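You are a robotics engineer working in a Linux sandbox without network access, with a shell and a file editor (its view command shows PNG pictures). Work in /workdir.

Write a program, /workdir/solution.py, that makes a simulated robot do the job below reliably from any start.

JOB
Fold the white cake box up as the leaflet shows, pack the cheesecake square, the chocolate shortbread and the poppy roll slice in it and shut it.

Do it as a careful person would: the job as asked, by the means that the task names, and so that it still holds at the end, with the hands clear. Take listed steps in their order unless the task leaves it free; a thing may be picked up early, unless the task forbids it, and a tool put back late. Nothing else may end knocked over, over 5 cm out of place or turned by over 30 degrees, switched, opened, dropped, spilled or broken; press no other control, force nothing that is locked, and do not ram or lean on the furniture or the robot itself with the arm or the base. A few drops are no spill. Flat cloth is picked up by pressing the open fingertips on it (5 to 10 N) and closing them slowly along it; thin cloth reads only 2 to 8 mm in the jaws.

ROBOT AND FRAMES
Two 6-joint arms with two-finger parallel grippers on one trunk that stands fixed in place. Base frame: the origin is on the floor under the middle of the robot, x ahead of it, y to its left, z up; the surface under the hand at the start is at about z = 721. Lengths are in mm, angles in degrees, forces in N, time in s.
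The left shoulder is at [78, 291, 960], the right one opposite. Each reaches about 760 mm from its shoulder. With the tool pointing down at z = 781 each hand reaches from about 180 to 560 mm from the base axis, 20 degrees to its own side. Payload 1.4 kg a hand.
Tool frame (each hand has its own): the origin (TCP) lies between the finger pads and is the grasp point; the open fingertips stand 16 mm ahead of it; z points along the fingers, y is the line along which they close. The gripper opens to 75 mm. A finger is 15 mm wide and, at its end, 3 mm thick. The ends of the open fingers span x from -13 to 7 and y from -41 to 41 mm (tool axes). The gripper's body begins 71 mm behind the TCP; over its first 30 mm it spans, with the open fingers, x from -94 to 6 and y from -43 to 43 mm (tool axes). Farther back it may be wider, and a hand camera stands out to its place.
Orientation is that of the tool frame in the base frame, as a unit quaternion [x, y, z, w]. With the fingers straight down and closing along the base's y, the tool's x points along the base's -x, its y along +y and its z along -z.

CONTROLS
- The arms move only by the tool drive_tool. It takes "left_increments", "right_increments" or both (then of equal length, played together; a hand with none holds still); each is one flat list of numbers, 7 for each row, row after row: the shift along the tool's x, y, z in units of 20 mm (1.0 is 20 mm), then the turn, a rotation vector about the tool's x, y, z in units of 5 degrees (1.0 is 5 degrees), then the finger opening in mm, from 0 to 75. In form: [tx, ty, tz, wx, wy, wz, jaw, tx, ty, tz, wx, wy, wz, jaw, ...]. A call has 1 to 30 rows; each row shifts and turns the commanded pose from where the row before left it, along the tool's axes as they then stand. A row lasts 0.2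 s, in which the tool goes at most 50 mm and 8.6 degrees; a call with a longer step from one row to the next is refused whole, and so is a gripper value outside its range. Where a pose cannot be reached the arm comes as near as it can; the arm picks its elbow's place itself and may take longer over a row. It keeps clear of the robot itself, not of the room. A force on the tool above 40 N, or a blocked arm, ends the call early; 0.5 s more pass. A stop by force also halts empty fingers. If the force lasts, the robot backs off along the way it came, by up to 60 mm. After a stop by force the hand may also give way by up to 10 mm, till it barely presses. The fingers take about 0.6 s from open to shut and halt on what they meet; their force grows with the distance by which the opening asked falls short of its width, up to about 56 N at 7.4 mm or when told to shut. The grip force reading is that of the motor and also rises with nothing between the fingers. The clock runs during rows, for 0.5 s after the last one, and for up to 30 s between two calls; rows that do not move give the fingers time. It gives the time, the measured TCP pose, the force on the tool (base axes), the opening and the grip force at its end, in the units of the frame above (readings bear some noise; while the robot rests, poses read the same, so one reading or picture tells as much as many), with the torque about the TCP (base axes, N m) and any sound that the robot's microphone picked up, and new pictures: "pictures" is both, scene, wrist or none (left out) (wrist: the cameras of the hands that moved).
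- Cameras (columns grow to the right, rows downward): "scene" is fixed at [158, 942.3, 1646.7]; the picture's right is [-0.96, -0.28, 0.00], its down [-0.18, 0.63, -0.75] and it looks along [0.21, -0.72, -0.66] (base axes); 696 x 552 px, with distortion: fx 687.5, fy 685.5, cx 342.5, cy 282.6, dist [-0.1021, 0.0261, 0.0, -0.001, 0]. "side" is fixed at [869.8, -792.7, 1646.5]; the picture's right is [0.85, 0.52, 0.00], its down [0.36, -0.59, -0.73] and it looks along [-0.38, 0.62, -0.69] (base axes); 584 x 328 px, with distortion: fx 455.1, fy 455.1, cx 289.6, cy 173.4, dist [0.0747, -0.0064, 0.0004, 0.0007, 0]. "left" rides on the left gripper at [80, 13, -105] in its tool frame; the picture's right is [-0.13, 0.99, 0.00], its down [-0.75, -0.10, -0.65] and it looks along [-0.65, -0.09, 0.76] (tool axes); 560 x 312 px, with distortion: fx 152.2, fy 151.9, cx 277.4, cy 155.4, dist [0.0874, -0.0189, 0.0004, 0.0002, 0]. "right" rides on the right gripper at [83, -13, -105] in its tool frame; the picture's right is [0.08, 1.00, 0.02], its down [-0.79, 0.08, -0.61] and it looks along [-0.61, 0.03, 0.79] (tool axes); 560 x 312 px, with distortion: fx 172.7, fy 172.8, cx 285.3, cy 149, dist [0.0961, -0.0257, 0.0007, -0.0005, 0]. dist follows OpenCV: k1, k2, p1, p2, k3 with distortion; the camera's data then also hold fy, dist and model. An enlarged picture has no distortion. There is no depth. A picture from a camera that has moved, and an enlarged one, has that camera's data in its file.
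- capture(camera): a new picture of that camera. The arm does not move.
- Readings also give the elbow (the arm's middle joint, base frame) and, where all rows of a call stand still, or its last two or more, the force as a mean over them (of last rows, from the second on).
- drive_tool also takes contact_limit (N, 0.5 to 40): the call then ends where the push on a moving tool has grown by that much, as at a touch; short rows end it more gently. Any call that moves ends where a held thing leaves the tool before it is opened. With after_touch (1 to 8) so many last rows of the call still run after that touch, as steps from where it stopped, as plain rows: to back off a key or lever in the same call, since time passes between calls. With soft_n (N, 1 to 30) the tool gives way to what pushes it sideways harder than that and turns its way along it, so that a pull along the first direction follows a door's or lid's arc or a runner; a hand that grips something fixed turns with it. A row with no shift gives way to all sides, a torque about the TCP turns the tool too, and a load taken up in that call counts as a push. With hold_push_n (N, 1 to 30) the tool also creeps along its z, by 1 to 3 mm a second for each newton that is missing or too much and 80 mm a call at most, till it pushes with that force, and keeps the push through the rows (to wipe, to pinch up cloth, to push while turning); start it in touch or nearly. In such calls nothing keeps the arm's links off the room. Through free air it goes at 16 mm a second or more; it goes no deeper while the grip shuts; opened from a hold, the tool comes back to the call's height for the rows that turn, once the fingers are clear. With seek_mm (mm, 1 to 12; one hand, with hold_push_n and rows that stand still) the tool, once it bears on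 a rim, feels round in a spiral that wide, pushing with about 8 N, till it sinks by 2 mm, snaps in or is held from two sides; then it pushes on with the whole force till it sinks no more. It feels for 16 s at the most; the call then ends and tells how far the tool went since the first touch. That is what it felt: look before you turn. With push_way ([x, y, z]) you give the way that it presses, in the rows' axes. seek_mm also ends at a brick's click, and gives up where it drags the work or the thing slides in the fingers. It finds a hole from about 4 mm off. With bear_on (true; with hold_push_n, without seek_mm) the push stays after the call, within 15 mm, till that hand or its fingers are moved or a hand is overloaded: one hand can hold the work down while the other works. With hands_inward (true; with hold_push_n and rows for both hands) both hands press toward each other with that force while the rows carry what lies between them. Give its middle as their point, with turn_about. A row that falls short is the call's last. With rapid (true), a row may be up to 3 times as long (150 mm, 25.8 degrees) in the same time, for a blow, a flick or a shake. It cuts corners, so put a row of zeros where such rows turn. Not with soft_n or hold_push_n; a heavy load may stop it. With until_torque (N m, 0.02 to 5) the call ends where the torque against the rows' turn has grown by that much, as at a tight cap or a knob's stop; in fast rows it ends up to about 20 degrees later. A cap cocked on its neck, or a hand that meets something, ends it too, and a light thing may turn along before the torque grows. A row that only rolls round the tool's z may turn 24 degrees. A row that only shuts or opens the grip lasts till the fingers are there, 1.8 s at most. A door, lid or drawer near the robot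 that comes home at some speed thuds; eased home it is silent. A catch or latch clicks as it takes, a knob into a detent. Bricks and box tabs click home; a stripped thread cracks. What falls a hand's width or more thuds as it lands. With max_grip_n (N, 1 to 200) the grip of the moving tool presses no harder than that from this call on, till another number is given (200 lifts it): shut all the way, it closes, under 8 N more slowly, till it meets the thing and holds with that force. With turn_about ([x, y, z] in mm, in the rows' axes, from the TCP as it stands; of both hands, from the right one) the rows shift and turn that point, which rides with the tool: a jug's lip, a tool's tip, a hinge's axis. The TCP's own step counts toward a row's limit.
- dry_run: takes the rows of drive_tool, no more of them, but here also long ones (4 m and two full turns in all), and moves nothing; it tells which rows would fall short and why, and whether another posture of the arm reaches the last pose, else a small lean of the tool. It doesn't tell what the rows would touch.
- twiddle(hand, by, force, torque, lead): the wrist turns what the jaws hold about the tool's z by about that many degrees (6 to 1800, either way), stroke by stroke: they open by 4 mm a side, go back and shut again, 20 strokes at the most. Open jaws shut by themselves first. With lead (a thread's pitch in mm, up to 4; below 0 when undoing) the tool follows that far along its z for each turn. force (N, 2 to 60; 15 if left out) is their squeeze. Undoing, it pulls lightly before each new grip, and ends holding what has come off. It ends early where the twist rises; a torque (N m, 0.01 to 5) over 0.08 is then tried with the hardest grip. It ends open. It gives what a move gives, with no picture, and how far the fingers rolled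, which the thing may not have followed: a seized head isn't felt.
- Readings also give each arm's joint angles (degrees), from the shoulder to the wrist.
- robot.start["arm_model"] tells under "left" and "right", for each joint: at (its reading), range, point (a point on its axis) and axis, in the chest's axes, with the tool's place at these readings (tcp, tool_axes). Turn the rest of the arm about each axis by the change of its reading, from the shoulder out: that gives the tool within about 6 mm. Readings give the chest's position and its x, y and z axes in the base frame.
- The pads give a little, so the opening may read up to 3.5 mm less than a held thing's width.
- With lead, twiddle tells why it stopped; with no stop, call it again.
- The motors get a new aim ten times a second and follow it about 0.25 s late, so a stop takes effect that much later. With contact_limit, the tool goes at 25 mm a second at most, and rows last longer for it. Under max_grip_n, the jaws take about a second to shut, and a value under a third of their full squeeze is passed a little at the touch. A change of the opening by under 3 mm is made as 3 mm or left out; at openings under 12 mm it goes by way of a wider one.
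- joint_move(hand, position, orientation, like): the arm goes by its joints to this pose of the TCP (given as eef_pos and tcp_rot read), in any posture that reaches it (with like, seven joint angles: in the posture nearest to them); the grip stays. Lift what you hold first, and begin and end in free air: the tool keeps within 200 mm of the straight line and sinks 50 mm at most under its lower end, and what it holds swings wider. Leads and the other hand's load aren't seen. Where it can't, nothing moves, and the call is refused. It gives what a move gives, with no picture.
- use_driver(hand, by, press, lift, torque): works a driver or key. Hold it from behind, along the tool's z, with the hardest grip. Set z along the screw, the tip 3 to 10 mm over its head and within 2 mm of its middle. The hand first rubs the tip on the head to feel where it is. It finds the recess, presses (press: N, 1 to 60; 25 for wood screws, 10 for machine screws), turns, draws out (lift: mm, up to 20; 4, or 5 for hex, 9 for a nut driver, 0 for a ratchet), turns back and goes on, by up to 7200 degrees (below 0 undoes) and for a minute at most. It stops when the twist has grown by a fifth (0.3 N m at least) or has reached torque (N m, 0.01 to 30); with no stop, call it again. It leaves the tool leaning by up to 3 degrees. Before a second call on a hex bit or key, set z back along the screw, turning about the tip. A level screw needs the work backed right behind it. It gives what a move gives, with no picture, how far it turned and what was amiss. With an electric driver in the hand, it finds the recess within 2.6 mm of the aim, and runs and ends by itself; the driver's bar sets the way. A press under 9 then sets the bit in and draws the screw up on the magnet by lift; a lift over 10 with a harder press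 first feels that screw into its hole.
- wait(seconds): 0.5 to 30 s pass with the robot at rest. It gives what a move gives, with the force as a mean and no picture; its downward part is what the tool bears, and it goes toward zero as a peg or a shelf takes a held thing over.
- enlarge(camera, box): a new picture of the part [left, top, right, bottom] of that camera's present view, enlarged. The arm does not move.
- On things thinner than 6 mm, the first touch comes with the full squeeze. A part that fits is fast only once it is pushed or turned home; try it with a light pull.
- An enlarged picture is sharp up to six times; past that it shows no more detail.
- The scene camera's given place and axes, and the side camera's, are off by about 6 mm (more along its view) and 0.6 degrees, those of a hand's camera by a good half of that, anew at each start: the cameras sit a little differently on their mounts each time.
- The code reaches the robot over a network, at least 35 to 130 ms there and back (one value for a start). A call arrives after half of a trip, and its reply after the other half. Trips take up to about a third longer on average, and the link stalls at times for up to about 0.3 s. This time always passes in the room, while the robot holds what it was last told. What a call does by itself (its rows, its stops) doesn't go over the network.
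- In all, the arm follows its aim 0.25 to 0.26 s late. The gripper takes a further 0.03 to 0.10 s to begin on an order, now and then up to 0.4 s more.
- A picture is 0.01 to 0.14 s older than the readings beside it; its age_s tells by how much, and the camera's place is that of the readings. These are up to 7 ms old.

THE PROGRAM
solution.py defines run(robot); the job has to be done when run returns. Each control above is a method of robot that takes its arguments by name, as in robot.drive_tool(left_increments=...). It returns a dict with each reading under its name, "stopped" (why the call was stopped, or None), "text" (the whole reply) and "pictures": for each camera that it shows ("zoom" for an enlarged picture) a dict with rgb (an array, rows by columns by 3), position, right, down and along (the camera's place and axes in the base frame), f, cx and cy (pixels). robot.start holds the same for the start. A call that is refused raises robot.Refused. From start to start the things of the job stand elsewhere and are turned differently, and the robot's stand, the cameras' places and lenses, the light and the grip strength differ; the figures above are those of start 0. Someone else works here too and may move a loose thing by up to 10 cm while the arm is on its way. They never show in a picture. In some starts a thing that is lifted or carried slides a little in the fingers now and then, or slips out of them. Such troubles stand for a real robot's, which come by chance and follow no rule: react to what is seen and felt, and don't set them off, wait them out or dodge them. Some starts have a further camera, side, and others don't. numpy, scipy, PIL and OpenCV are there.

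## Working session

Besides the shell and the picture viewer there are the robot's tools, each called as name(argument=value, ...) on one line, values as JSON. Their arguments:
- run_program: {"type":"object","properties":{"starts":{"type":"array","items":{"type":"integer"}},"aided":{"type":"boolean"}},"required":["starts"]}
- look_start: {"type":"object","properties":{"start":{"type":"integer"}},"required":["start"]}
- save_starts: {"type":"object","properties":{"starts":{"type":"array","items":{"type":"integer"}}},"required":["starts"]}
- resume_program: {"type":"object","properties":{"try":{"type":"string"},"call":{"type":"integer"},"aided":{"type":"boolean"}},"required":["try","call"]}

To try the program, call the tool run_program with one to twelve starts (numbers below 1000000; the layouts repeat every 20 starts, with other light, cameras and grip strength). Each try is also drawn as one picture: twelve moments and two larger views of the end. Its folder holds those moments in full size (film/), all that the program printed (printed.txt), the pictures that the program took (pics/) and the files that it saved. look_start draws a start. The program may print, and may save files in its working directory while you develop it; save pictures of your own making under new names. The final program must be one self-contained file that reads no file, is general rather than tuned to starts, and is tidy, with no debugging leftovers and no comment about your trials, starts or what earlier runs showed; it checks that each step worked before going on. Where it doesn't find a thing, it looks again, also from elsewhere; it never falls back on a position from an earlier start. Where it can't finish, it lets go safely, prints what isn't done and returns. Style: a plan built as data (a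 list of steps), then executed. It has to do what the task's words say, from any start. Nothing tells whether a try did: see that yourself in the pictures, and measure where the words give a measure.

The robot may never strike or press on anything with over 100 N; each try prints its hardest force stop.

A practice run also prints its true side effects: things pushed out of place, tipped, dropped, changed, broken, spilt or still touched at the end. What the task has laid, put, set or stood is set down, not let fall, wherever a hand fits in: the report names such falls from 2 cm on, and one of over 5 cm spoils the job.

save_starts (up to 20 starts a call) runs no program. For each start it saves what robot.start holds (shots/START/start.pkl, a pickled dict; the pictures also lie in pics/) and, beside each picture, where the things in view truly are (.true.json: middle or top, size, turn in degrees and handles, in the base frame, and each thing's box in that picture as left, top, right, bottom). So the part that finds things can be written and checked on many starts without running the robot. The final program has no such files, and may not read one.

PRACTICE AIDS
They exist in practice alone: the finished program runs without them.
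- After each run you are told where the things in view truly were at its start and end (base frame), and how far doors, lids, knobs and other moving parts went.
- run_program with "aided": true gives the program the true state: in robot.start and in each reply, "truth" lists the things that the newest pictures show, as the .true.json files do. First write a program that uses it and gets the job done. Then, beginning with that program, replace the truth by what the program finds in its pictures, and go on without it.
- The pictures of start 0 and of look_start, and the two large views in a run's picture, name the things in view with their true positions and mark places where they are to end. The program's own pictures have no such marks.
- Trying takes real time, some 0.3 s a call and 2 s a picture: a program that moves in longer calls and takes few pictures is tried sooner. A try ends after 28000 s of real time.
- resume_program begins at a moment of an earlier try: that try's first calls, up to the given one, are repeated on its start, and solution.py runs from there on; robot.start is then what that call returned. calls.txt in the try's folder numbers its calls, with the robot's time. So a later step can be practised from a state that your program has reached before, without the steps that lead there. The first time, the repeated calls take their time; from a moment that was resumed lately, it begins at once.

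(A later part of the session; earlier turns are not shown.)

run_program(starts=[242,254,222,30,264,265,269,271,273], aided=true)

```text
start 242: the program ran to its end; ended at 1205 s after 790 calls; force stops 0; side effects: none; picture: runs/089_start242/film.png
truly, at the start (base frame, mm): white cake box middle [308.0, 171.0, 714.0], turned -174.0 degrees; cheesecake square middle [480.0, 250.0, 727.0], turned 11.0 degrees; white cake box inside top [308.0, 169.0, 715.0], turned -174.0 degrees; chocolate shortbread middle [465.0, 411.0, 722.0], turned 90.0 degrees; poppy roll slice middle [507.0, 70.0, 725.0], turned -1.0 degrees; white cake box back wall middle [319.0, 55.0, 714.0], turned to -0.0 degrees (shut 90.0, open 0.0); white cake box right back ear middle [208.0, 45.0, 714.0], turned to 0.0 degrees (shut 90.0, open 0.0); white cake box lid middle [330.0, -56.0, 714.0], turned to 0.0 degrees (shut 90.0, open 0.0); white cake box right lid wing middle [228.0, -70.0, 714.0], turned to 0.0 degrees (shut 90.0, open 0.0); white cake box inner wall middle [291.0, 342.0, 714.0], turned to -0.0 degrees (shut 90.0, open 0.0); white cake box wall top middle [294.0, 314.0, 714.0], turned to -0.0 degrees (shut 90.0, open 0.0); white cake box front wall middle [297.0, 286.0, 714.0], turned to -0.0 degrees (shut 90.0, open 0.0); white cake box left front ear middle [408.0, 297.0, 714.0], turned to -0.0 degrees (shut 90.0, open 0.0); white cake box left back ear middle [430.0, 67.0, 714.0], turned to 0.0 degrees (shut 90.0, open 0.0); white cake box left lid wing middle [434.0, -50.0, 714.0], turned to 0.0 degrees (shut 90.0, open 0.0); white cake box right side middle [196.0, 160.0, 714.0], turned to 0.0 degrees (shut 90.0, open 0.0)
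truly, at the end (base frame, mm): white cake box middle [342.0, 215.0, 714.0], turned -171.0 degrees; cheesecake square middle [385.0, 188.0, 727.0], turned 8.0 degrees; white cake box inside top [342.0, 214.0, 715.0], turned -171.0 degrees; chocolate shortbread middle [314.0, 174.0, 724.0], turned 98.0 degrees; poppy roll slice middle [340.0, 244.0, 725.0], turned 20.0 degrees; white cake box wall top middle [329.0, 302.0, 766.0], turned to 88.1 degrees (shut 90.0, open 0.0); white cake box right front ear middle [272.0, 293.0, 740.0], turned to 89.6 degrees (shut 90.0, open 0.0); white cake box lid flap middle [330.0, 296.0, 743.0], turned to 88.4 degrees (shut 90.0, open 0.0); white cake box front wall middle [328.0, 304.0, 740.0], turned to 89.5 degrees (shut 90.0, open 0.0); white cake box inner wall middle [329.0, 299.0, 740.0], turned to 91.1 degrees (shut 90.0, open 0.0); fork middle [351.0, -408.0, 759.0], turned 13.0 degrees; white cake box lid middle [343.0, 211.0, 766.0], turned to 91.5 degrees (shut 90.0, open 0.0); white cake box left front ear middle [385.0, 310.0, 739.0], turned to 89.6 degrees (shut 90.0, open 0.0); white cake box right lid wing middle [263.0, 202.0, 745.0], turned to 97.6 degrees (shut 90.0, open 0.0); white cake box right side middle [257.0, 202.0, 740.0], turned to 89.2 degrees (shut 90.0, open 0.0); white cake box left lid wing middle [421.0, 226.0, 745.0], turned to 98.4 degrees (shut 90.0, open 0.0)
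truly, parts that move: white cake box back wall turns from 90 (shut) to 0 (open) degrees: -0 at the start, -21.2 to 90.5 on the way, 88.5 at the end; white cake box right back ear turns from 90 (shut) to 0 (open) degrees: 0 at the start, -17.5 to 160 on the way, 92.3 at the end; white cake box lid turns from 90 (shut) to 0 (open) degrees: 0 at the start, -1.7 to 91.5 on the way, 91.5 at the end; white cake box right lid wing turns from 90 (shut) to 0 (open) degrees: 0 at the start, 0 to 166.4 on the way, 97.6 at the end; white cake box inner wall turns from 90 (shut) to 0 (open) degrees: -0 at the start, -0 to 108.2 on the way, 91.1 at the end; white cake box wall top turns from 90 (shut) to 0 (open) degrees: -0 at the start, -0 to 102.4 on the way, 88.1 at the end; white cake box front wall turns from 90 (shut) to 0 (open) degrees: -0 at the start, -0 to 90.5 on the way, 89.5 at the end; white cake box left front ear turns from 90 (shut) to 0 (open) degrees: -0 at the start, -25.4 to 159.9 on the way, 89.6 at the end
The box is folded, packed and shut.

start 254: the program ran to its end; ended at 1207 s after 826 calls; force stops 0; side effects: none; picture: runs/089_start254/film.png
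truly, at the start (base frame, mm): white cake box middle [285.0, 33.0, 718.0], turned 175.0 degrees; cheesecake square middle [354.0, -326.0, 729.0], turned 157.0 degrees; white cake box inside top [285.0, 32.0, 719.0], turned 175.0 degrees; chocolate shortbread middle [449.0, -127.0, 729.0], turned 170.0 degrees; poppy roll slice middle [483.0, 89.0, 727.0], turned -56.0 degrees; white cake box left side middle [397.0, 22.0, 718.0], turned to 0.0 degrees (shut 90.0, open 0.0); white cake box front wall middle [296.0, 148.0, 718.0], turned to -0.0 degrees (shut 90.0, open 0.0); white cake box left front ear middle [407.0, 138.0, 718.0], turned to -0.0 degrees (shut 90.0, open 0.0); white cake box wall top middle [299.0, 176.0, 718.0], turned to -0.0 degrees (shut 90.0, open 0.0); white cake box inner wall middle [301.0, 204.0, 718.0], turned to -0.0 degrees (shut 90.0, open 0.0); white cake box right side middle [173.0, 44.0, 718.0], turned to 0.0 degrees (shut 90.0, open 0.0); white cake box back wall middle [274.0, -82.0, 718.0], turned to -0.0 degrees (shut 90.0, open 0.0); white cake box left back ear middle [385.0, -92.0, 718.0], turned to 0.0 degrees (shut 90.0, open 0.0); white cake box right front ear middle [185.0, 160.0, 718.0], turned to -0.0 degrees (shut 90.0, open 0.0); white cake box lid middle [263.0, -194.0, 718.0], turned to 0.0 degrees (shut 90.0, open 0.0); white cake box left lid wing middle [366.0, -207.0, 718.0], turned to 0.0 degrees (shut 90.0, open 0.0)
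truly, at the end (base frame, mm): white cake box middle [367.0, 129.0, 718.0], turned -179.0 degrees; cheesecake square middle [403.0, 99.0, 731.0], turned -180.0 degrees; white cake box inside top [367.0, 128.0, 719.0], turned -179.0 degrees; chocolate shortbread middle [334.0, 94.0, 729.0], turned -179.0 degrees; poppy roll slice middle [361.0, 169.0, 729.0], turned 46.0 degrees; white cake box wall top middle [366.0, 217.0, 771.0], turned to 87.6 degrees (shut 90.0, open 0.0); white cake box right front ear middle [309.0, 216.0, 744.0], turned to 89.6 degrees (shut 90.0, open 0.0); white cake box front wall middle [366.0, 219.0, 745.0], turned to 89.5 degrees (shut 90.0, open 0.0); white cake box inner wall middle [366.0, 214.0, 745.0], turned to 91.6 degrees (shut 90.0, open 0.0); white cake box lid flap middle [366.0, 211.0, 745.0], turned to 86.6 degrees (shut 90.0, open 0.0); white cake box left front ear middle [423.0, 218.0, 745.0], turned to 89.6 degrees (shut 90.0, open 0.0); white cake box right lid wing middle [287.0, 126.0, 748.0], turned to 95.0 degrees (shut 90.0, open 0.0); white cake box right side middle [281.0, 128.0, 745.0], turned to 90.1 degrees (shut 90.0, open 0.0); white cake box lid middle [367.0, 124.0, 769.0], turned to 93.3 degrees (shut 90.0, open 0.0); white cake box left lid wing middle [447.0, 128.0, 748.0], turned to 97.9 degrees (shut 90.0, open 0.0); white cake box left side middle [454.0, 131.0, 745.0], turned to 89.4 degrees (shut 90.0, open 0.0)
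truly, parts that move: white cake box left side turns from 90 (shut) to 0 (open) degrees: 0 at the start, 0 to 153.4 on the way, 89.4 at the end; white cake box front wall turns from 90 (shut) to 0 (open) degrees: -0 at the start, -0 to 90.5 on the way, 89.5 at the end; white cake box left front ear turns from 90 (shut) to 0 (open) degrees: -0 at the start, -28.8 to 160 on the way, 89.6 at the end; white cake box wall top turns from 90 (shut) to 0 (open) degrees: -0 at the start, -0.1 to 102.1 on the way, 87.6 at the end; white cake box inner wall turns from 90 (shut) to 0 (open) degrees: -0 at the start, -0.1 to 107.4 on the way, 91.6 at the end; white cake box right side turns from 90 (shut) to 0 (open) degrees: 0 at the start, 0 to 151.9 on the way, 90.1 at the end; white cake box back wall turns from 90 (shut) to 0 (open) degrees: -0 at the start, -21.3 to 90.5 on the way, 87.8 at the end; white cake box left back ear turns from 90 (shut) to 0 (open) degrees: 0 at the start, -29.4 to 159.5 on the way, 89.5 at the end
Trouble on trying to pack the chocolate shortbread: the chocolate shortbread has moved
Trouble on trying to pack the poppy roll slice: the box is not to be made out
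Trouble on trying to pack the poppy roll slice: the poppy roll slice has moved
The box is folded, packed and shut.

start 222: the program ran to its end; ended at 1175 s after 748 calls; force stops 0; side effects: none; picture: runs/089_start222/film.png
truly, at the start (base frame, mm): white cake box middle [308.0, 171.0, 714.0], turned -174.0 degrees; cheesecake square middle [480.0, 250.0, 727.0], turned 11.0 degrees; white cake box inside top [308.0, 169.0, 715.0], turned -174.0 degrees; chocolate shortbread middle [465.0, 411.0, 722.0], turned 90.0 degrees; poppy roll slice middle [507.0, 70.0, 725.0], turned -1.0 degrees; white cake box back wall middle [319.0, 55.0, 714.0], turned to -0.0 degrees (shut 90.0, open 0.0); white cake box right back ear middle [208.0, 45.0, 714.0], turned to 0.0 degrees (shut 90.0, open 0.0); white cake box lid middle [330.0, -56.0, 714.0], turned to 0.0 degrees (shut 90.0, open 0.0); white cake box right lid wing middle [228.0, -70.0, 714.0], turned to 0.0 degrees (shut 90.0, open 0.0); white cake box left back ear middle [430.0, 67.0, 714.0], turned to 0.0 degrees (shut 90.0, open 0.0); white cake box left lid wing middle [434.0, -50.0, 714.0], turned to 0.0 degrees (shut 90.0, open 0.0); white cake box right side middle [196.0, 160.0, 714.0], turned to 0.0 degrees (shut 90.0, open 0.0); white cake box lid flap middle [341.0, -163.0, 714.0], turned to 0.0 degrees (shut 90.0, open 0.0); white cake box inner wall middle [291.0, 342.0, 714.0], turned to -0.0 degrees (shut 90.0, open 0.0); white cake box wall top middle [294.0, 314.0, 714.0], turned to -0.0 degrees (shut 90.0, open 0.0); white cake box front wall middle [297.0, 286.0, 714.0], turned to -0.0 degrees (shut 90.0, open 0.0)
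truly, at the end (base frame, mm): white cake box middle [340.0, 186.0, 714.0], turned -174.0 degrees; cheesecake square middle [377.0, 155.0, 727.0], turned 6.0 degrees; white cake box inside top [340.0, 185.0, 715.0], turned -174.0 degrees; poppy roll slice middle [336.0, 214.0, 725.0], turned 1.0 degrees; white cake box wall top middle [332.0, 273.0, 766.0], turned to 89.4 degrees (shut 90.0, open 0.0); fork middle [351.0, -408.0, 759.0], turned 13.0 degrees; white cake box front wall middle [332.0, 275.0, 740.0], turned to 89.5 degrees (shut 90.0, open 0.0); white cake box inner wall middle [332.0, 270.0, 740.0], turned to 89.8 degrees (shut 90.0, open 0.0); white cake box lid flap middle [332.0, 267.0, 741.0], turned to 87.1 degrees (shut 90.0, open 0.0); white cake box lid middle [341.0, 181.0, 764.0], turned to 92.8 degrees (shut 90.0, open 0.0); white cake box right lid wing middle [261.0, 176.0, 744.0], turned to 98.5 degrees (shut 90.0, open 0.0); white cake box right side middle [255.0, 178.0, 740.0], turned to 89.8 degrees (shut 90.0, open 0.0); white cake box left lid wing middle [420.0, 192.0, 744.0], turned to 98.3 degrees (shut 90.0, open 0.0); white cake box left side middle [426.0, 194.0, 740.0], turned to 90.6 degrees (shut 90.0, open 0.0); white cake box right back ear middle [291.0, 94.0, 739.0], turned to 91.8 degrees (shut 90.0, open 0.0); white cake box back wall middle [349.0, 96.0, 740.0], turned to 87.9 degrees (shut 90.0, open 0.0)
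truly, parts that move: white cake box back wall turns from 90 (shut) to 0 (open) degrees: -0 at the start, -17.4 to 90.5 on the way, 87.9 at the end; white cake box right back ear turns from 90 (shut) to 0 (open) degrees: 0 at the start, -27.5 to 159.7 on the way, 91.8 at the end; white cake box lid turns from 90 (shut) to 0 (open) degrees: 0 at the start, -2.9 to 92.8 on the way, 92.8 at the end; white cake box right lid wing turns from 90 (shut) to 0 (open) degrees: 0 at the start, 0 to 168 on the way, 98.5 at the end; white cake box left back ear turns from 90 (shut) to 0 (open) degrees: 0 at the start, -27.5 to 159.7 on the way, 92.3 at the end; white cake box left lid wing turns from 90 (shut) to 0 (open) degrees: 0 at the start, 0 to 167.8 on the way, 98.3 at the end; white cake box right side turns from 90 (shut) to 0 (open) degrees: 0 at the start, 0 to 152.2 on the way, 89.8 at the end; white cake box lid flap turns from 90 (shut) to 0 (open) degrees: 0 at the start, 0 to 121.8 on the way, 87.1 at the end
The box is folded, packed and shut.

start 30: the program ran to its end; ended at 1250 s after 797 calls; force stops 0; side effects: cb cheesecake broken; picture: runs/089_start30/film.png
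truly, at the start (base frame, mm): white cake box middle [365.0, 168.0, 718.0], turned 164.0 degrees; cheesecake square middle [557.0, 148.0, 729.0], turned -171.0 degrees; white cake box inside top [364.0, 167.0, 719.0], turned 164.0 degrees; chocolate shortbread middle [514.0, -57.0, 730.0], turned -109.0 degrees; poppy roll slice middle [434.0, -184.0, 729.0], turned 0.0 degrees; folded daffodil napkin middle [464.0, -571.0, 832.0], turned 45.0 degrees; white cake box right side middle [257.0, 199.0, 718.0], turned to 0.0 degrees (shut 90.0, open 0.0); white cake box back wall middle [332.0, 57.0, 718.0], turned to -0.0 degrees (shut 90.0, open 0.0); white cake box right back ear middle [225.0, 89.0, 718.0], turned to 0.0 degrees (shut 90.0, open 0.0); white cake box left side middle [472.0, 136.0, 718.0], turned to 0.0 degrees (shut 90.0, open 0.0); white cake box left back ear middle [440.0, 26.0, 718.0], turned to 0.0 degrees (shut 90.0, open 0.0); white cake box front wall middle [397.0, 279.0, 718.0], turned to -0.0 degrees (shut 90.0, open 0.0); white cake box lid middle [301.0, -51.0, 718.0], turned to 0.0 degrees (shut 90.0, open 0.0); white cake box right front ear middle [290.0, 311.0, 718.0], turned to -0.0 degrees (shut 90.0, open 0.0); white cake box right lid wing middle [201.0, -26.0, 718.0], turned to 0.0 degrees (shut 90.0, open 0.0); white cake box wall top middle [405.0, 306.0, 718.0], turned to -0.0 degrees (shut 90.0, open 0.0)
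truly, at the end (base frame, mm): white cake box middle [350.0, 188.0, 718.0], turned 178.0 degrees; cheesecake square middle [392.0, 150.0, 730.0], turned 179.0 degrees; white cake box inside top [350.0, 186.0, 719.0], turned 178.0 degrees; chocolate shortbread middle [316.0, 153.0, 730.0], turned -93.0 degrees; poppy roll slice middle [350.0, 219.0, 730.0], turned 94.0 degrees; white cake box right front ear middle [296.0, 277.0, 744.0], turned to 89.6 degrees (shut 90.0, open 0.0); white cake box wall top middle [352.0, 275.0, 770.0], turned to 88.7 degrees (shut 90.0, open 0.0); white cake box lid flap middle [352.0, 269.0, 750.0], turned to 88.1 degrees (shut 90.0, open 0.0); white cake box front wall middle [352.0, 277.0, 744.0], turned to 89.5 degrees (shut 90.0, open 0.0); white cake box inner wall middle [352.0, 272.0, 745.0], turned to 90.5 degrees (shut 90.0, open 0.0); white cake box right lid wing middle [270.0, 188.0, 750.0], turned to 96.4 degrees (shut 90.0, open 0.0); white cake box right side middle [264.0, 190.0, 744.0], turned to 90.3 degrees (shut 90.0, open 0.0); white cake box lid middle [350.0, 182.0, 771.0], turned to 91.7 degrees (shut 90.0, open 0.0); white cake box left front ear middle [409.0, 273.0, 744.0], turned to 89.6 degrees (shut 90.0, open 0.0); white cake box left lid wing middle [430.0, 184.0, 750.0], turned to 95.4 degrees (shut 90.0, open 0.0); white cake box right back ear middle [289.0, 103.0, 744.0], turned to 92.1 degrees (shut 90.0, open 0.0)
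truly, parts that move: white cake box right side turns from 90 (shut) to 0 (open) degrees: 0 at the start, 0 to 152.1 on the way, 90.3 at the end; white cake box back wall turns from 90 (shut) to 0 (open) degrees: -0 at the start, -5.5 to 90.5 on the way, 87.8 at the end; white cake box right back ear turns from 90 (shut) to 0 (open) degrees: 0 at the start, -27.3 to 158.8 on the way, 92.1 at the end; white cake box left side turns from 90 (shut) to 0 (open) degrees: 0 at the start, 0 to 153.4 on the way, 90.4 at the end; white cake box left back ear turns from 90 (shut) to 0 (open) degrees: 0 at the start, -29.8 to 160.3 on the way, 92.2 at the end; white cake box front wall turns from 90 (shut) to 0 (open) degrees: -0 at the start, -0 to 90.2 on the way, 89.5 at the end; white cake box lid turns from 90 (shut) to 0 (open) degrees: 0 at the start, -3 to 91.7 on the way, 91.7 at the end; white cake box right front ear turns from 90 (shut) to 0 (open) degrees: -0 at the start, -26.8 to 159.4 on the way, 89.6 at the end
The box is folded, packed and shut.

start 264: the program ran to its end; ended at 1251 s after 823 calls; force stops 0; side effects: none; picture: runs/089_start264/film.png
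truly, at the start (base frame, mm): white cake box middle [399.0, -67.0, 725.0], turned -179.0 degrees; cheesecake square middle [650.0, 23.0, 735.0], turned 171.0 degrees; white cake box inside top [399.0, -68.0, 726.0], turned -179.0 degrees; chocolate shortbread middle [607.0, -240.0, 736.0], turned 90.0 degrees; poppy roll slice middle [529.0, -297.0, 737.0], turned 88.0 degrees; white cake box right front ear middle [286.0, 48.0, 725.0], turned to -0.0 degrees (shut 90.0, open 0.0); white cake box right side middle [287.0, -68.0, 725.0], turned to 0.0 degrees (shut 90.0, open 0.0); white cake box front wall middle [398.0, 49.0, 725.0], turned to -0.0 degrees (shut 90.0, open 0.0); white cake box wall top middle [397.0, 77.0, 725.0], turned to 0.0 degrees (shut 90.0, open 0.0); white cake box inner wall middle [397.0, 105.0, 725.0], turned to 0.0 degrees (shut 90.0, open 0.0); white cake box right back ear middle [289.0, -183.0, 725.0], turned to 0.0 degrees (shut 90.0, open 0.0); white cake box right lid wing middle [299.0, -300.0, 725.0], turned to 0.0 degrees (shut 90.0, open 0.0); white cake box back wall middle [401.0, -183.0, 725.0], turned to 0.0 degrees (shut 90.0, open 0.0); white cake box lid middle [402.0, -295.0, 725.0], turned to 0.0 degrees (shut 90.0, open 0.0); white cake box left front ear middle [509.0, 51.0, 725.0], turned to -0.0 degrees (shut 90.0, open 0.0); white cake box lid flap middle [404.0, -403.0, 725.0], turned to -0.0 degrees (shut 90.0, open 0.0)
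truly, at the end (base frame, mm): white cake box middle [368.0, 131.0, 725.0], turned -179.0 degrees; cheesecake square middle [411.0, 95.0, 737.0], turned -179.0 degrees; white cake box inside top [368.0, 130.0, 726.0], turned -179.0 degrees; chocolate shortbread middle [341.0, 94.0, 736.0], turned 90.0 degrees; poppy roll slice middle [366.0, 159.0, 737.0], turned 138.0 degrees; white cake box wall top middle [366.0, 219.0, 777.0], turned to 88.4 degrees (shut 90.0, open 0.0); white cake box right front ear middle [310.0, 218.0, 751.0], turned to 89.6 degrees (shut 90.0, open 0.0); white cake box front wall middle [366.0, 221.0, 751.0], turned to 89.5 degrees (shut 90.0, open 0.0); white cake box lid flap middle [366.0, 212.0, 756.0], turned to 87.7 degrees (shut 90.0, open 0.0); white cake box inner wall middle [366.0, 216.0, 752.0], turned to 90.8 degrees (shut 90.0, open 0.0); white cake box left front ear middle [423.0, 220.0, 751.0], turned to 89.6 degrees (shut 90.0, open 0.0); white cake box right lid wing middle [288.0, 128.0, 757.0], turned to 97.5 degrees (shut 90.0, open 0.0); white cake box right side middle [282.0, 130.0, 751.0], turned to 90.8 degrees (shut 90.0, open 0.0); white cake box lid middle [368.0, 126.0, 777.0], turned to 92.2 degrees (shut 90.0, open 0.0); white cake box left lid wing middle [447.0, 131.0, 757.0], turned to 98.5 degrees (shut 90.0, open 0.0); white cake box left side middle [453.0, 133.0, 751.0], turned to 90.6 degrees (shut 90.0, open 0.0)
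truly, parts that move: white cake box right front ear turns from 90 (shut) to 0 (open) degrees: -0 at the start, -20.4 to 158.6 on the way, 89.6 at the end; white cake box right side turns from 90 (shut) to 0 (open) degrees: 0 at the start, 0 to 146.4 on the way, 90.8 at the end; white cake box front wall turns from 90 (shut) to 0 (open) degrees: -0 at the start, -0 to 90.5 on the way, 89.5 at the end; white cake box wall top turns from 90 (shut) to 0 (open) degrees: 0 at the start, 0 to 102.3 on the way, 88.4 at the end; white cake box inner wall turns from 90 (shut) to 0 (open) degrees: 0 at the start, 0 to 107.3 on the way, 90.8 at the end; white cake box right back ear turns from 90 (shut) to 0 (open) degrees: 0 at the start, -20.3 to 158.7 on the way, 89.5 at the end; white cake box right lid wing turns from 90 (shut) to 0 (open) degrees: 0 at the start, 0 to 166.7 on the way, 97.5 at the end; white cake box back wall turns from 90 (shut) to 0 (open) degrees: 0 at the start, -6.9 to 90.5 on the way, 87.7 at the end
The box is folded, packed and shut.

start 265: the program ran to its end; ended at 1188 s after 767 calls; force stops 0; side effects: none; picture: runs/089_start265/film.png
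truly, at the start (base frame, mm): white cake box middle [418.0, -66.0, 721.0], turned 171.0 degrees; cheesecake square middle [598.0, 92.0, 734.0], turned -85.0 degrees; white cake box inside top [418.0, -68.0, 722.0], turned 171.0 degrees; chocolate shortbread middle [497.0, 198.0, 730.0], turned 73.0 degrees; poppy roll slice middle [683.0, -8.0, 733.0], turned -28.0 degrees; white cake box back wall middle [400.0, -181.0, 721.0], turned to -0.0 degrees (shut 90.0, open 0.0); white cake box right back ear middle [290.0, -162.0, 721.0], turned to 0.0 degrees (shut 90.0, open 0.0); white cake box right side middle [308.0, -49.0, 721.0], turned to 0.0 degrees (shut 90.0, open 0.0); white cake box lid middle [382.0, -291.0, 721.0], turned to -0.0 degrees (shut 90.0, open 0.0); white cake box left back ear middle [511.0, -198.0, 721.0], turned to 0.0 degrees (shut 90.0, open 0.0); white cake box right lid wing middle [280.0, -279.0, 721.0], turned to 0.0 degrees (shut 90.0, open 0.0); white cake box left side middle [529.0, -84.0, 721.0], turned to -0.0 degrees (shut 90.0, open 0.0); white cake box right front ear middle [326.0, 66.0, 721.0], turned to -0.0 degrees (shut 90.0, open 0.0); white cake box front wall middle [437.0, 48.0, 721.0], turned to -0.0 degrees (shut 90.0, open 0.0); white cake box left lid wing middle [484.0, -311.0, 721.0], turned to 0.0 degrees (shut 90.0, open 0.0); white cake box inner wall middle [445.0, 104.0, 721.0], turned to -0.0 degrees (shut 90.0, open 0.0)
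truly, at the end (base frame, mm): white cake box middle [382.0, 90.0, 721.0], turned -168.0 degrees; cheesecake square middle [423.0, 65.0, 734.0], turned -78.0 degrees; white cake box inside top [382.0, 89.0, 722.0], turned -168.0 degrees; chocolate shortbread middle [356.0, 50.0, 732.0], turned 101.0 degrees; poppy roll slice middle [370.0, 117.0, 733.0], turned 54.0 degrees; white cake box wall top middle [363.0, 176.0, 773.0], turned to 88.1 degrees (shut 90.0, open 0.0); white cake box right front ear middle [307.0, 163.0, 747.0], turned to 89.6 degrees (shut 90.0, open 0.0); white cake box front wall middle [362.0, 178.0, 747.0], turned to 89.5 degrees (shut 90.0, open 0.0); white cake box lid flap middle [364.0, 170.0, 753.0], turned to 88.2 degrees (shut 90.0, open 0.0); white cake box inner wall middle [364.0, 173.0, 747.0], turned to 91.1 degrees (shut 90.0, open 0.0); white cake box left front ear middle [418.0, 188.0, 746.0], turned to 89.6 degrees (shut 90.0, open 0.0); white cake box right lid wing middle [304.0, 72.0, 754.0], turned to 96.4 degrees (shut 90.0, open 0.0); white cake box lid middle [383.0, 85.0, 774.0], turned to 91.5 degrees (shut 90.0, open 0.0); white cake box right side middle [298.0, 72.0, 747.0], turned to 89.6 degrees (shut 90.0, open 0.0); leaflet middle [559.0, 371.0, 853.0], turned 130.0 degrees; white cake box left lid wing middle [460.0, 106.0, 754.0], turned to 97.2 degrees (shut 90.0, open 0.0)
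truly, parts that move: white cake box back wall turns from 90 (shut) to 0 (open) degrees: -0 at the start, -4.5 to 90.5 on the way, 87.7 at the end; white cake box right back ear turns from 90 (shut) to 0 (open) degrees: 0 at the start, -19.2 to 159.9 on the way, 89.5 at the end; white cake box right side turns from 90 (shut) to 0 (open) degrees: 0 at the start, 0 to 149.1 on the way, 89.6 at the end; white cake box lid turns from 90 (shut) to 0 (open) degrees: -0 at the start, -3 to 91.5 on the way, 91.5 at the end; white cake box left back ear turns from 90 (shut) to 0 (open) degrees: 0 at the start, -27.9 to 159.3 on the way, 89.5 at the end; white cake box right lid wing turns from 90 (shut) to 0 (open) degrees: 0 at the start, 0 to 165.2 on the way, 96.4 at the end; white cake box left side turns from 90 (shut) to 0 (open) degrees: -0 at the start, -0 to 153 on the way, 90.9 at the end; white cake box right front ear turns from 90 (shut) to 0 (open) degrees: -0 at the start, -18.7 to 159.5 on the way, 89.6 at the end
Trouble on trying to roll the front wall over the ears: left hand out of reach, approached as far as the arm can: row 7 (row 7: the arm would meet the robot's body; short by 11.0 mm and 2.0 degrees)
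The box is folded, packed and shut.

start 269: the program ran to its end; ended at 1312 s after 827 calls; force stops 0; side effects: none; picture: runs/089_start269/film.png
truly, at the start (base frame, mm): white cake box middle [313.0, 30.0, 724.0], turned -163.0 degrees; cheesecake square middle [511.0, -47.0, 736.0], turned -121.0 degrees; white cake box inside top [313.0, 29.0, 725.0], turned -163.0 degrees; chocolate shortbread middle [483.0, 66.0, 736.0], turned -83.0 degrees; poppy roll slice middle [454.0, 216.0, 736.0], turned -22.0 degrees; white cake box back wall middle [347.0, -80.0, 724.0], turned to -0.0 degrees (shut 90.0, open 0.0); white cake box right back ear middle [240.0, -113.0, 724.0], turned to 0.0 degrees (shut 90.0, open 0.0); white cake box left back ear middle [453.0, -47.0, 724.0], turned to -0.0 degrees (shut 90.0, open 0.0); white cake box right side middle [206.0, -3.0, 724.0], turned to -0.0 degrees (shut 90.0, open 0.0); white cake box lid middle [380.0, -187.0, 724.0], turned to 0.0 degrees (shut 90.0, open 0.0); white cake box left side middle [420.0, 63.0, 724.0], turned to -0.0 degrees (shut 90.0, open 0.0); white cake box right lid wing middle [283.0, -222.0, 724.0], turned to 0.0 degrees (shut 90.0, open 0.0); white cake box left lid wing middle [480.0, -160.0, 724.0], turned to 0.0 degrees (shut 90.0, open 0.0); white cake box wall top middle [270.0, 168.0, 724.0], turned to -0.0 degrees (shut 90.0, open 0.0); white cake box inner wall middle [262.0, 194.0, 724.0], turned to -0.0 degrees (shut 90.0, open 0.0); white cake box front wall middle [278.0, 141.0, 724.0], turned to -0.0 degrees (shut 90.0, open 0.0)
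truly, at the end (base frame, mm): white cake box middle [324.0, 95.0, 724.0], turned -167.0 degrees; cheesecake square middle [370.0, 68.0, 736.0], turned -171.0 degrees; white cake box inside top [324.0, 94.0, 725.0], turned -167.0 degrees; chocolate shortbread middle [295.0, 51.0, 736.0], turned -77.0 degrees; poppy roll slice middle [316.0, 125.0, 736.0], turned -97.0 degrees; white cake box wall top middle [305.0, 180.0, 776.0], turned to 89.1 degrees (shut 90.0, open 0.0); white cake box front wall middle [305.0, 182.0, 750.0], turned to 89.5 degrees (shut 90.0, open 0.0); white cake box inner wall middle [306.0, 177.0, 751.0], turned to 90.1 degrees (shut 90.0, open 0.0); white cake box lid flap middle [306.0, 174.0, 752.0], turned to 86.8 degrees (shut 90.0, open 0.0); white cake box right front ear middle [250.0, 168.0, 750.0], turned to 89.6 degrees (shut 90.0, open 0.0); white cake box left front ear middle [360.0, 192.0, 750.0], turned to 89.6 degrees (shut 90.0, open 0.0); fork middle [367.0, -502.0, 769.0], turned 29.0 degrees; white cake box lid middle [325.0, 89.0, 775.0], turned to 93.1 degrees (shut 90.0, open 0.0); white cake box right lid wing middle [247.0, 75.0, 754.0], turned to 97.7 degrees (shut 90.0, open 0.0); white cake box right side middle [240.0, 76.0, 750.0], turned to 89.7 degrees (shut 90.0, open 0.0); white cake box left lid wing middle [402.0, 110.0, 754.0], turned to 98.4 degrees (shut 90.0, open 0.0)
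truly, parts that move: white cake box back wall turns from 90 (shut) to 0 (open) degrees: -0 at the start, -16.1 to 90.5 on the way, 87.8 at the end; white cake box right back ear turns from 90 (shut) to 0 (open) degrees: 0 at the start, -15 to 158.9 on the way, 89.5 at the end; white cake box left back ear turns from 90 (shut) to 0 (open) degrees: -0 at the start, -23.8 to 157.2 on the way, 89.5 at the end; white cake box right side turns from 90 (shut) to 0 (open) degrees: -0 at the start, -0 to 147.7 on the way, 89.7 at the end; white cake box lid turns from 90 (shut) to 0 (open) degrees: 0 at the start, -3 to 93.1 on the way, 93.1 at the end; white cake box left side turns from 90 (shut) to 0 (open) degrees: -0 at the start, -0 to 150.9 on the way, 90.3 at the end; white cake box right lid wing turns from 90 (shut) to 0 (open) degrees: 0 at the start, 0 to 166.6 on the way, 97.7 at the end; white cake box left lid wing turns from 90 (shut) to 0 (open) degrees: 0 at the start, 0 to 168.2 on the way, 98.4 at the end
The box is folded, packed and shut.

start 271: the program ran to its end; ended at 1141 s after 730 calls; force stops 0; side effects: none; picture: runs/089_start271/film.png
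truly, at the start (base frame, mm): white cake box middle [291.0, 139.0, 721.0], turned -172.0 degrees; cheesecake square middle [519.0, 40.0, 734.0], turned -83.0 degrees; white cake box inside top [291.0, 138.0, 722.0], turned -172.0 degrees; chocolate shortbread middle [495.0, 227.0, 733.0], turned 104.0 degrees; poppy roll slice middle [523.0, -107.0, 731.0], turned -107.0 degrees; white cake box lid middle [321.0, -86.0, 721.0], turned to 0.0 degrees (shut 90.0, open 0.0); white cake box back wall middle [306.0, 25.0, 721.0], turned to -0.0 degrees (shut 90.0, open 0.0); white cake box left lid wing middle [424.0, -77.0, 721.0], turned to 0.0 degrees (shut 90.0, open 0.0); white cake box right lid wing middle [219.0, -104.0, 721.0], turned to 0.0 degrees (shut 90.0, open 0.0); white cake box left back ear middle [417.0, 40.0, 721.0], turned to 0.0 degrees (shut 90.0, open 0.0); white cake box lid flap middle [335.0, -193.0, 721.0], turned to 0.0 degrees (shut 90.0, open 0.0); white cake box right back ear middle [195.0, 11.0, 721.0], turned to 0.0 degrees (shut 90.0, open 0.0); white cake box left front ear middle [387.0, 269.0, 721.0], turned to -0.0 degrees (shut 90.0, open 0.0); white cake box front wall middle [276.0, 254.0, 721.0], turned to -0.0 degrees (shut 90.0, open 0.0); white cake box wall top middle [272.0, 282.0, 721.0], turned to -0.0 degrees (shut 90.0, open 0.0); white cake box left side middle [402.0, 154.0, 721.0], turned to 0.0 degrees (shut 90.0, open 0.0)
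truly, at the end (base frame, mm): white cake box middle [355.0, 140.0, 721.0], turned -175.0 degrees; cheesecake square middle [394.0, 113.0, 734.0], turned -86.0 degrees; white cake box inside top [355.0, 139.0, 722.0], turned -175.0 degrees; chocolate shortbread middle [322.0, 107.0, 733.0], turned 90.0 degrees; poppy roll slice middle [349.0, 173.0, 733.0], turned -35.0 degrees; fork middle [273.0, -471.0, 766.0], turned 7.0 degrees; white cake box wall top middle [348.0, 227.0, 773.0], turned to 87.1 degrees (shut 90.0, open 0.0); white cake box right front ear middle [291.0, 223.0, 747.0], turned to 89.6 degrees (shut 90.0, open 0.0); white cake box front wall middle [348.0, 230.0, 747.0], turned to 89.5 degrees (shut 90.0, open 0.0); white cake box lid flap middle [349.0, 221.0, 751.0], turned to 87.8 degrees (shut 90.0, open 0.0); white cake box inner wall middle [348.0, 225.0, 748.0], turned to 92.1 degrees (shut 90.0, open 0.0); white cake box left front ear middle [404.0, 232.0, 746.0], turned to 89.6 degrees (shut 90.0, open 0.0); white cake box right lid wing middle [275.0, 132.0, 752.0], turned to 96.1 degrees (shut 90.0, open 0.0); white cake box right side middle [269.0, 133.0, 747.0], turned to 89.2 degrees (shut 90.0, open 0.0); white cake box lid middle [356.0, 135.0, 773.0], turned to 92.0 degrees (shut 90.0, open 0.0); white cake box left lid wing middle [435.0, 145.0, 753.0], turned to 98.0 degrees (shut 90.0, open 0.0)
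truly, parts that move: white cake box lid turns from 90 (shut) to 0 (open) degrees: 0 at the start, -2.9 to 92 on the way, 92 at the end; white cake box back wall turns from 90 (shut) to 0 (open) degrees: -0 at the start, -5.4 to 90.5 on the way, 87.9 at the end; white cake box left lid wing turns from 90 (shut) to 0 (open) degrees: 0 at the start, 0 to 167.4 on the way, 98 at the end; white cake box right lid wing turns from 90 (shut) to 0 (open) degrees: 0 at the start, 0 to 164.7 on the way, 96.1 at the end; white cake box left back ear turns from 90 (shut) to 0 (open) degrees: 0 at the start, -27.6 to 160.6 on the way, 89.5 at the end; white cake box lid flap turns from 90 (shut) to 0 (open) degrees: 0 at the start, 0 to 121 on the way, 87.8 at the end; white cake box right back ear turns from 90 (shut) to 0 (open) degrees: 0 at the start, -21.5 to 159.4 on the way, 89.7 at the end; white cake box left front ear turns from 90 (shut) to 0 (open) degrees: -0 at the start, -27.2 to 159.5 on the way, 89.6 at the end
The box is folded, packed and shut.

start 273: the program ran to its end; ended at 1122 s after 734 calls; force stops 0; side effects: none; picture: runs/089_start273/film.png
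truly, at the start (base frame, mm): white cake box middle [345.0, 120.0, 721.0], turned 155.0 degrees; cheesecake square middle [375.0, -227.0, 733.0], turned -51.0 degrees; white cake box inside top [344.0, 119.0, 722.0], turned 155.0 degrees; chocolate shortbread middle [541.0, -11.0, 733.0], turned -112.0 degrees; poppy roll slice middle [590.0, 154.0, 731.0], turned -14.0 degrees; white cake box left lid wing middle [340.0, -134.0, 721.0], turned to 0.0 degrees (shut 90.0, open 0.0); white cake box lid middle [248.0, -87.0, 721.0], turned to 0.0 degrees (shut 90.0, open 0.0); white cake box front wall middle [394.0, 224.0, 721.0], turned to -0.0 degrees (shut 90.0, open 0.0); white cake box wall top middle [406.0, 250.0, 721.0], turned to -0.0 degrees (shut 90.0, open 0.0); white cake box left back ear middle [397.0, -32.0, 721.0], turned to 0.0 degrees (shut 90.0, open 0.0); white cake box right side middle [244.0, 167.0, 721.0], turned to 0.0 degrees (shut 90.0, open 0.0); white cake box back wall middle [296.0, 15.0, 721.0], turned to -0.0 degrees (shut 90.0, open 0.0); white cake box left side middle [446.0, 72.0, 721.0], turned to -0.0 degrees (shut 90.0, open 0.0); white cake box inner wall middle [418.0, 275.0, 721.0], turned to -0.0 degrees (shut 90.0, open 0.0); white cake box right front ear middle [293.0, 273.0, 721.0], turned to -0.0 degrees (shut 90.0, open 0.0); white cake box left front ear middle [496.0, 178.0, 721.0], turned to -0.0 degrees (shut 90.0, open 0.0)
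truly, at the end (base frame, mm): white cake box middle [346.0, 93.0, 721.0], turned -177.0 degrees; cheesecake square middle [387.0, 57.0, 735.0], turned -86.0 degrees; chocolate shortbread middle [314.0, 53.0, 733.0], turned -86.0 degrees; poppy roll slice middle [344.0, 118.0, 733.0], turned -75.0 degrees; white cake box wall top middle [342.0, 180.0, 774.0], turned to 87.5 degrees (shut 90.0, open 0.0); white cake box right front ear middle [285.0, 178.0, 747.0], turned to 89.6 degrees (shut 90.0, open 0.0); white cake box front wall middle [342.0, 183.0, 748.0], turned to 89.5 degrees (shut 90.0, open 0.0); white cake box inner wall middle [342.0, 178.0, 748.0], turned to 91.7 degrees (shut 90.0, open 0.0); white cake box lid flap middle [342.0, 174.0, 749.0], turned to 86.7 degrees (shut 90.0, open 0.0); fork middle [115.0, -506.0, 767.0], turned -14.0 degrees; white cake box left front ear middle [398.0, 183.0, 747.0], turned to 89.6 degrees (shut 90.0, open 0.0); white cake box right lid wing middle [266.0, 87.0, 751.0], turned to 98.5 degrees (shut 90.0, open 0.0); white cake box right side middle [260.0, 89.0, 748.0], turned to 90.3 degrees (shut 90.0, open 0.0); white cake box lid middle [346.0, 87.0, 772.0], turned to 93.2 degrees (shut 90.0, open 0.0); white cake box left lid wing middle [426.0, 95.0, 751.0], turned to 96.8 degrees (shut 90.0, open 0.0); white cake box left side middle [431.0, 97.0, 748.0], turned to 90.5 degrees (shut 90.0, open 0.0)
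truly, parts that move: white cake box left lid wing turns from 90 (shut) to 0 (open) degrees: 0 at the start, 0 to 165.8 on the way, 96.8 at the end; white cake box lid turns from 90 (shut) to 0 (open) degrees: 0 at the start, -2.9 to 93.2 on the way, 93.2 at the end; white cake box front wall turns from 90 (shut) to 0 (open) degrees: -0 at the start, -0 to 90.5 on the way, 89.5 at the end; white cake box wall top turns from 90 (shut) to 0 (open) degrees: -0 at the start, -0 to 99.3 on the way, 87.5 at the end; white cake box left back ear turns from 90 (shut) to 0 (open) degrees: 0 at the start, -28.3 to 159.3 on the way, 89.8 at the end; white cake box right side turns from 90 (shut) to 0 (open) degrees: 0 at the start, 0 to 149.7 on the way, 90.3 at the end; white cake box back wall turns from 90 (shut) to 0 (open) degrees: -0 at the start, -6.8 to 90.5 on the way, 87.8 at the end; white cake box left side turns from 90 (shut) to 0 (open) degrees: -0 at the start, -0 to 153 on the way, 90.5 at the end
The box is folded, packed and shut.
```

```bash
cd /workdir; awk '/pack the cheese/{f=1} /pack the choc/{f=0} f' runs/089_start30/log.txt | cut -c1-170; grep -n "che" runs/089_start30/log.txt | head -8 | cut -c1-200; cat grips.py | cut -c1-200; cat exp/dbg.py | sed -n 1,45p | cut -c1-260
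```

```text
#612 pack the cheesecake square cpu48
    #616 r[-24 -503 191] e[1 2 1] w44.8  
    #617 l[-88 2 76] e[-2 2 3] w44.2  
    #621 l[-89 1 20] e[-3 1 2] w44.2  
    #622 l[-89 2 18] e[-3 2 0] w1.1 g52 box[325,160,720]y-6t1  
    #623 l[-77 77 19] e[-5 1 1] w1.1 g52 box[346,248,721]y4t1 bw=-5  
    #624 l[-91 2 19] e[-5 2 1] w1.1 g51  
    #625 l[-91 2 19] e[-5 2 1] w44.2 box[346,248,720]y4t1  
    #626 l[-89 3 76] e[-3 3 3] w44.2  
move 7.5 [367. 247.   3.]
  look#629 box[346,248,720]y4t1 bw=-5 |
merit 13.1
pack left (46, 180) 36 (35, -35) 90
    #630 l[206 -115 56] e[-2 -1 3] w75.0  
inspect 80.5 [-9.7  0.5  0. ] -1.3 49.5
    #635 l[201 -114 39] e[-2 0 4] w75.0  
    #636 l[199 -113 31] e[-4 1 -4] w75.0  
    #637 l[205 -114 37] e[2 0 1] w75.0  
    #638 l[204 -113 13] e[0 0 6] w75.0  
    #639 l[203 -114 8] e[-0 -1 1] w75.0  
    #640 l[203 -114 8] e[-1 -0 1] w47.0 g5 che[6 -0 -7]t0  
    #641 l[204 -115 9] e[0 -1 2] w42.3 che[7 0 -8]t0  {'stopped': 'stopped in row 2 (left hand): the held thing left the tool; the commanded pose is now the measured one'
    #644 l[203 -114 9] e[0 -0 1] w42.6 g1 che[6 -0 -8]t0 r[-133 -578 189] e[1 0 -0] w44.8  
    #645 l[204 -114 9] e[0 -0 2] w38.4 g5 che[7 -0 -8]t0  
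    #646 l[204 -114 9] e[0 -0 2] w38.4 g5 che[7 -0 -8]t0  
    #647 l[38 -37 94] e[-0 -2 -2] w38.4 g5 che[4 -0 -12]t11 chee[38,-37,89]  
    #651 l[38 -36 94] e[-0 -1 -1] w38.4 g5 che[3 0 -13]t11 chee[36,-36,89]  
    #652 l[41 -37 12] e[3 -2 4] w38.4 g4 che[4 -0 -7]t0 box[346,248,718]y4t0 bw=0 lid=3 chee[40,-37,12]  
    #653 l[39 -37 8] e[1 -2 1] w60.2 che[6 -1 -4]t0  
    #654 l[38 -36 93] e[0 -1 -2] w60.2  
  look#657 box[346,248,718]y4t0 bw=0 lid=3 chee[40,-37,12] |[-2.   0.7  0.2]
31:cal [378.4 165.4 717.9 -16.8] ['cheesecake square', 'chocolate shortbread', 'poppy roll slice']
498:#612 pack the cheesecake square cpu48
518:    #640 l[203 -114 8] e[-1 -0 1] w47.0 g5 che[6 -0 -7]t0  
519:    #641 l[204 -115 9] e[0 -1 2] w42.3 che[7 0 -8]t0  {'stopped': 'stopped in row 2 (left hand): the held thing left the tool; the commanded pose is now the measured one', 'stopped in 
520:    #644 l[203 -114 9] e[0 -0 1] w42.6 g1 che[6 -0 -8]t0 r[-133 -578 189] e[1 0 -0] w44.8  
521:    #645 l[204 -114 9] e[0 -0 2] w38.4 g5 che[7 -0 -8]t0  
522:    #646 l[204 -114 9] e[0 -0 2] w38.4 g5 che[7 -0 -8]t0  
523:    #647 l[38 -37 94] e[-0 -2 -2] w38.4 g5 che[4 -0 -12]t11 chee[38,-37,89]  
import glob,re,sys
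for p in sorted(glob.glob('/workdir/runs/'+sys.argv[1]+'/log.txt')):
    o=p.split('/')[3][4:]+' '; cur=None
    for l in open(p):
        if l.startswith('inspect'):
            if cur: o+=fmt(cur)
            cur=[float(l.split()[-1])]
        m=re.search(r' w([\d.]+) g(\d+) (che|cho|pop)\[(.*?)\]t(\d+)',l)
        if m and cur is not None: cur.append((m[3],float(m[1]),int(m[2]),int(m[5]),m[4].split()[2]))
        fmt=lambda c: f"{c[1][0]}{c[1][1]:.0f}-{c[1][1]-min(x[1] for x in c[1:]):.0f}g{max(x[2] for x in c[1:])}t{max(x[3] for x in c[1:])} " if len(c)>1 else '- '
    if cur: o+=fmt(cur)
    print(o)
import pickle,time,traceback
np.set_printoptions(precision=1,suppress=True,linewidth=200,legacy='1.25')
LOG=open('log.txt','w')
import builtins
def note(*a): builtins.print(*[np.round(x,1) if isinstance(x,float) else x for x in a],file=LOG,flush=True)
SH={'left side':'sF','right side':'sN','left front ear':'feF','right front ear':'feN','left back ear':'beF','right back ear':'beN','front wall':'fw','wall top':'wt','inner wall':'iw','back wall':'bw','lid':'lid','left lid wing':'wF','right lid wing':'wN','lid 
def myname(n): return n.replace('left','far').replace('right','near').replace('lid ','')
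AB={myname(k):v for k,v in SH.items()}
LAST={}; TRUE={'box':Box(np.eye(4))}
def soak(r):
    b=TRUE['box']; T=b.T; f=dict(b.folds)
    for t in r.get('truth') or []:
        if t['name']=='white cake box': T=pose(t['centre'],rot(Z,t['yaw']-180)); TRUE['tilt']=t['tilt']
        elif t['name'][15:] in SH and 'now' in t: f[myname(t['name'][15:])]=t['now']
        elif 'box' not in t['name']: TRUE[t['name']]=t
    b=Box(T,f)
    for t in r.get('truth') or []:
        if t['name']=='white cake box lid' and not any(u['name'].endswith('back wall') for u in r['truth']):
            a=np.arange(0,100,1.); b=b.folded({'back wall':a[np.argmin([np.linalg.norm(b.folded({'back wall':x}).at('lid',0,-227.6)-t['centre']) for x in a])]})
    TRUE['box']=b
LAST2={}
def tstr(full=False,L=LAST):
    b=TRUE['box']; s=''
    for k,v in [('box',"[%.0f,%.0f,%.0f]y%.0ft%s"%(*b.T[:3,3],heading(b.T[:3,0]),TRUE.get('tilt')))]+[(AB[n],'=%d'%round(b.folds[n])) for n in AB]+[(n[:4],'[%.0f,%.0f,%.0f]'%tuple(p) if abs(p).max()<90 else '=0') for n in PASTRIES if n in TRUE for p in [apply(
        if L.get(k,'=0')!=v or (full and v!='=0'): s+=k+v+' '
        L[k]=v
    return s
DBG={'on':True,'n':0,'views':[],'looks':[],'eyes':None}
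def trace(rig,paths):
    r=rig.reply; o=f"    #{DBG['n']}"; e=DBG['eyes']; Bi=inv(e.box.T) if e and e.box else np.eye(4)
    f=lambda v:'['+' '.join('%.0f'%x for x in v)+']'
    for h in paths:
        a=rig.arms[h]; p=apply(Bi@a.pose,TIP)
        o+=f" {h[0]}{f(p)} e{f(p-apply(Bi@a.goal,TIP))} w{a.width:.1f}"+(f" g{a.grip:.0f}" if a.grip>1 else '')
        for n in PASTRIES:
            if r.get('truth') and n in TRUE and a.width<62 and 'G' in DBG:
                c=apply(DBG['G'],vec(*TRUE[n]['centre'])-TRUE['box'].T[2,3]*Z)-apply(a.pose,BITE)
                if np.linalg.norm(c)<30: o+=f" {n[:3]}{f(c)}t{TRUE[n].get('tilt')}"
    ex={k:v for k,v in r.items() if v is not None and not k.startswith(('left_','right_','chest','left joints','right joints')) and k not in('text','time','pictures','truth','arm_model','stops so far') and not MOCK}
    note(o,tstr(L=LAST2) if r.get('truth') else '',str(ex).replace('out of reach, approached as far as the arm can','OOR')[:130] if ex else '')
class Counted:
    def __init__(s,robot): s.r=robot; s.start=robot.start; s.Refused=robot.Refused; soak(s.start)
    def __getattr__(s,k):
        def f(**a): DBG['n']+=1; r=getattr(s.r,k)(**a); soak(r); return r
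        return f
```

```bash
cd /workdir && sed -n '/def play/,/def settle/p' src/40_rig.py | head -120
```

```text
    def play(self, paths, slips=3, **options):
        """Drive the hands along their ways; the card may slip in the fingers so many times.

        A pose that an arm can all but reach counts as reached."""
        resting = {h: [Way(arm.goal, arm.jaw, arm.push)] for h, arm in self.arms.items()}
        rows, entries = self.rows(paths)
        for i in range(0, len(entries), 30):
            try:
                self.take(self.robot.drive_tool(**options, **{
                    h + "_increments": [float(x) for r in rows[h][i:i + 30] for x in r] for h in rows}))
            except self.robot.Refused as refusal:
                self.anchor()
                raise Failure(refusal) from None
            trace(self, paths)
            why = self.reply["stopped"] or " ".join(f"{k}: {v}" for k, v in self.reply.items() if "out of reach" in k)
            if why:
                self.anchor()
                row, lack = re.search(r"row (\d+)", why), re.search(r"short by (\S+) mm and (\S+) deg", why)
                near = bool(lack) and max(map(float, lack.groups())) < 9
                if not (near or slips and "held thing" in why):
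                    raise Failure(why)
                k = entries[min(i + (int(row[1]) if row else 30), len(entries)) - 1]
                rest = {**resting, **{h: p[min(k, len(p) - 1) + (near and h in why):] for h, p in paths.items()}}
                return self.play({h: p for h, p in rest.items() if p}, slips - (not near))

    def anchor(self):
        """Make sure of the poses that the motors aim at, since rows only add to them."""
        for hand, arm in self.arms.items():
            for shift in ([0, 0, 0], [10, 0, 10], [25, 15 * arm.side, 25]):
                T = pose(shift) @ arm.reading
                try:
                    self.take(self.robot.joint_move(hand=hand, position=T[:3, 3].tolist(),
                                                    orientation=Rotation.from_matrix(T[:3, :3]).as_quat().tolist()))
                    break
                except self.robot.Refused:
                    T = arm.reading
            arm.restart(T)

    def line(self, hand, *goals, jaw=None, push=FREE, step=20., swing=5., after=None):
        """Rows along straight lines through the goals; the push changes gradually."""
        arm = self.arms[hand]
        at, opening, now = after or Way(arm.goal, arm.jaw, arm.push)
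        poses, rows = [], []
        for goal in goals:
            n = 1 + int(max(apart(at, goal) / vec(step, swing)))
            poses += [blend(at, goal, (k + 1) / n) for k in range(n)]
            at = goal
        while poses or np.linalg.norm(push - now) > 1e-6:
            now = push + (now - push) * max(0, 1 - 3 / (np.linalg.norm((push - now)[:3]) + 1e-9))
            rows.append(Way(poses.pop(0) if poses else at, opening if jaw is None else jaw, now))
        return rows

    def move(self, hand, *goals, **how):
        return self.play({hand: self.line(hand, *goals, **how)})

    def follow(self, hand, *knots, step=8., swing=4.):
        """Go through some ways, with pose and opening changing together."""
        arm = self.arms[hand]
        rows = []
        for a, b in zip((Way(arm.goal, arm.jaw, arm.push), *knots), knots):
            n = 1 + int(max(*apart(a.pose, b.pose) / vec(step, swing), abs(b.jaw - a.jaw) / 14))
            rows += [Way(blend(a.pose, b.pose, s), a.jaw + s * (b.jaw - a.jaw), a.push + s * (b.push - a.push))
                     for s in np.arange(1, n + 1) / n]
        self.play({hand: rows})

    def jaws(self, hand, opening, **options):
        arm = self.arms[hand]
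        rows = 2 + int(abs(opening - arm.width) / 25)
        return self.play({hand: [Way(arm.goal, opening, arm.push)] * rows}, **options)

    def settle(self, hand, tolerance=1.5, tries=2):
```

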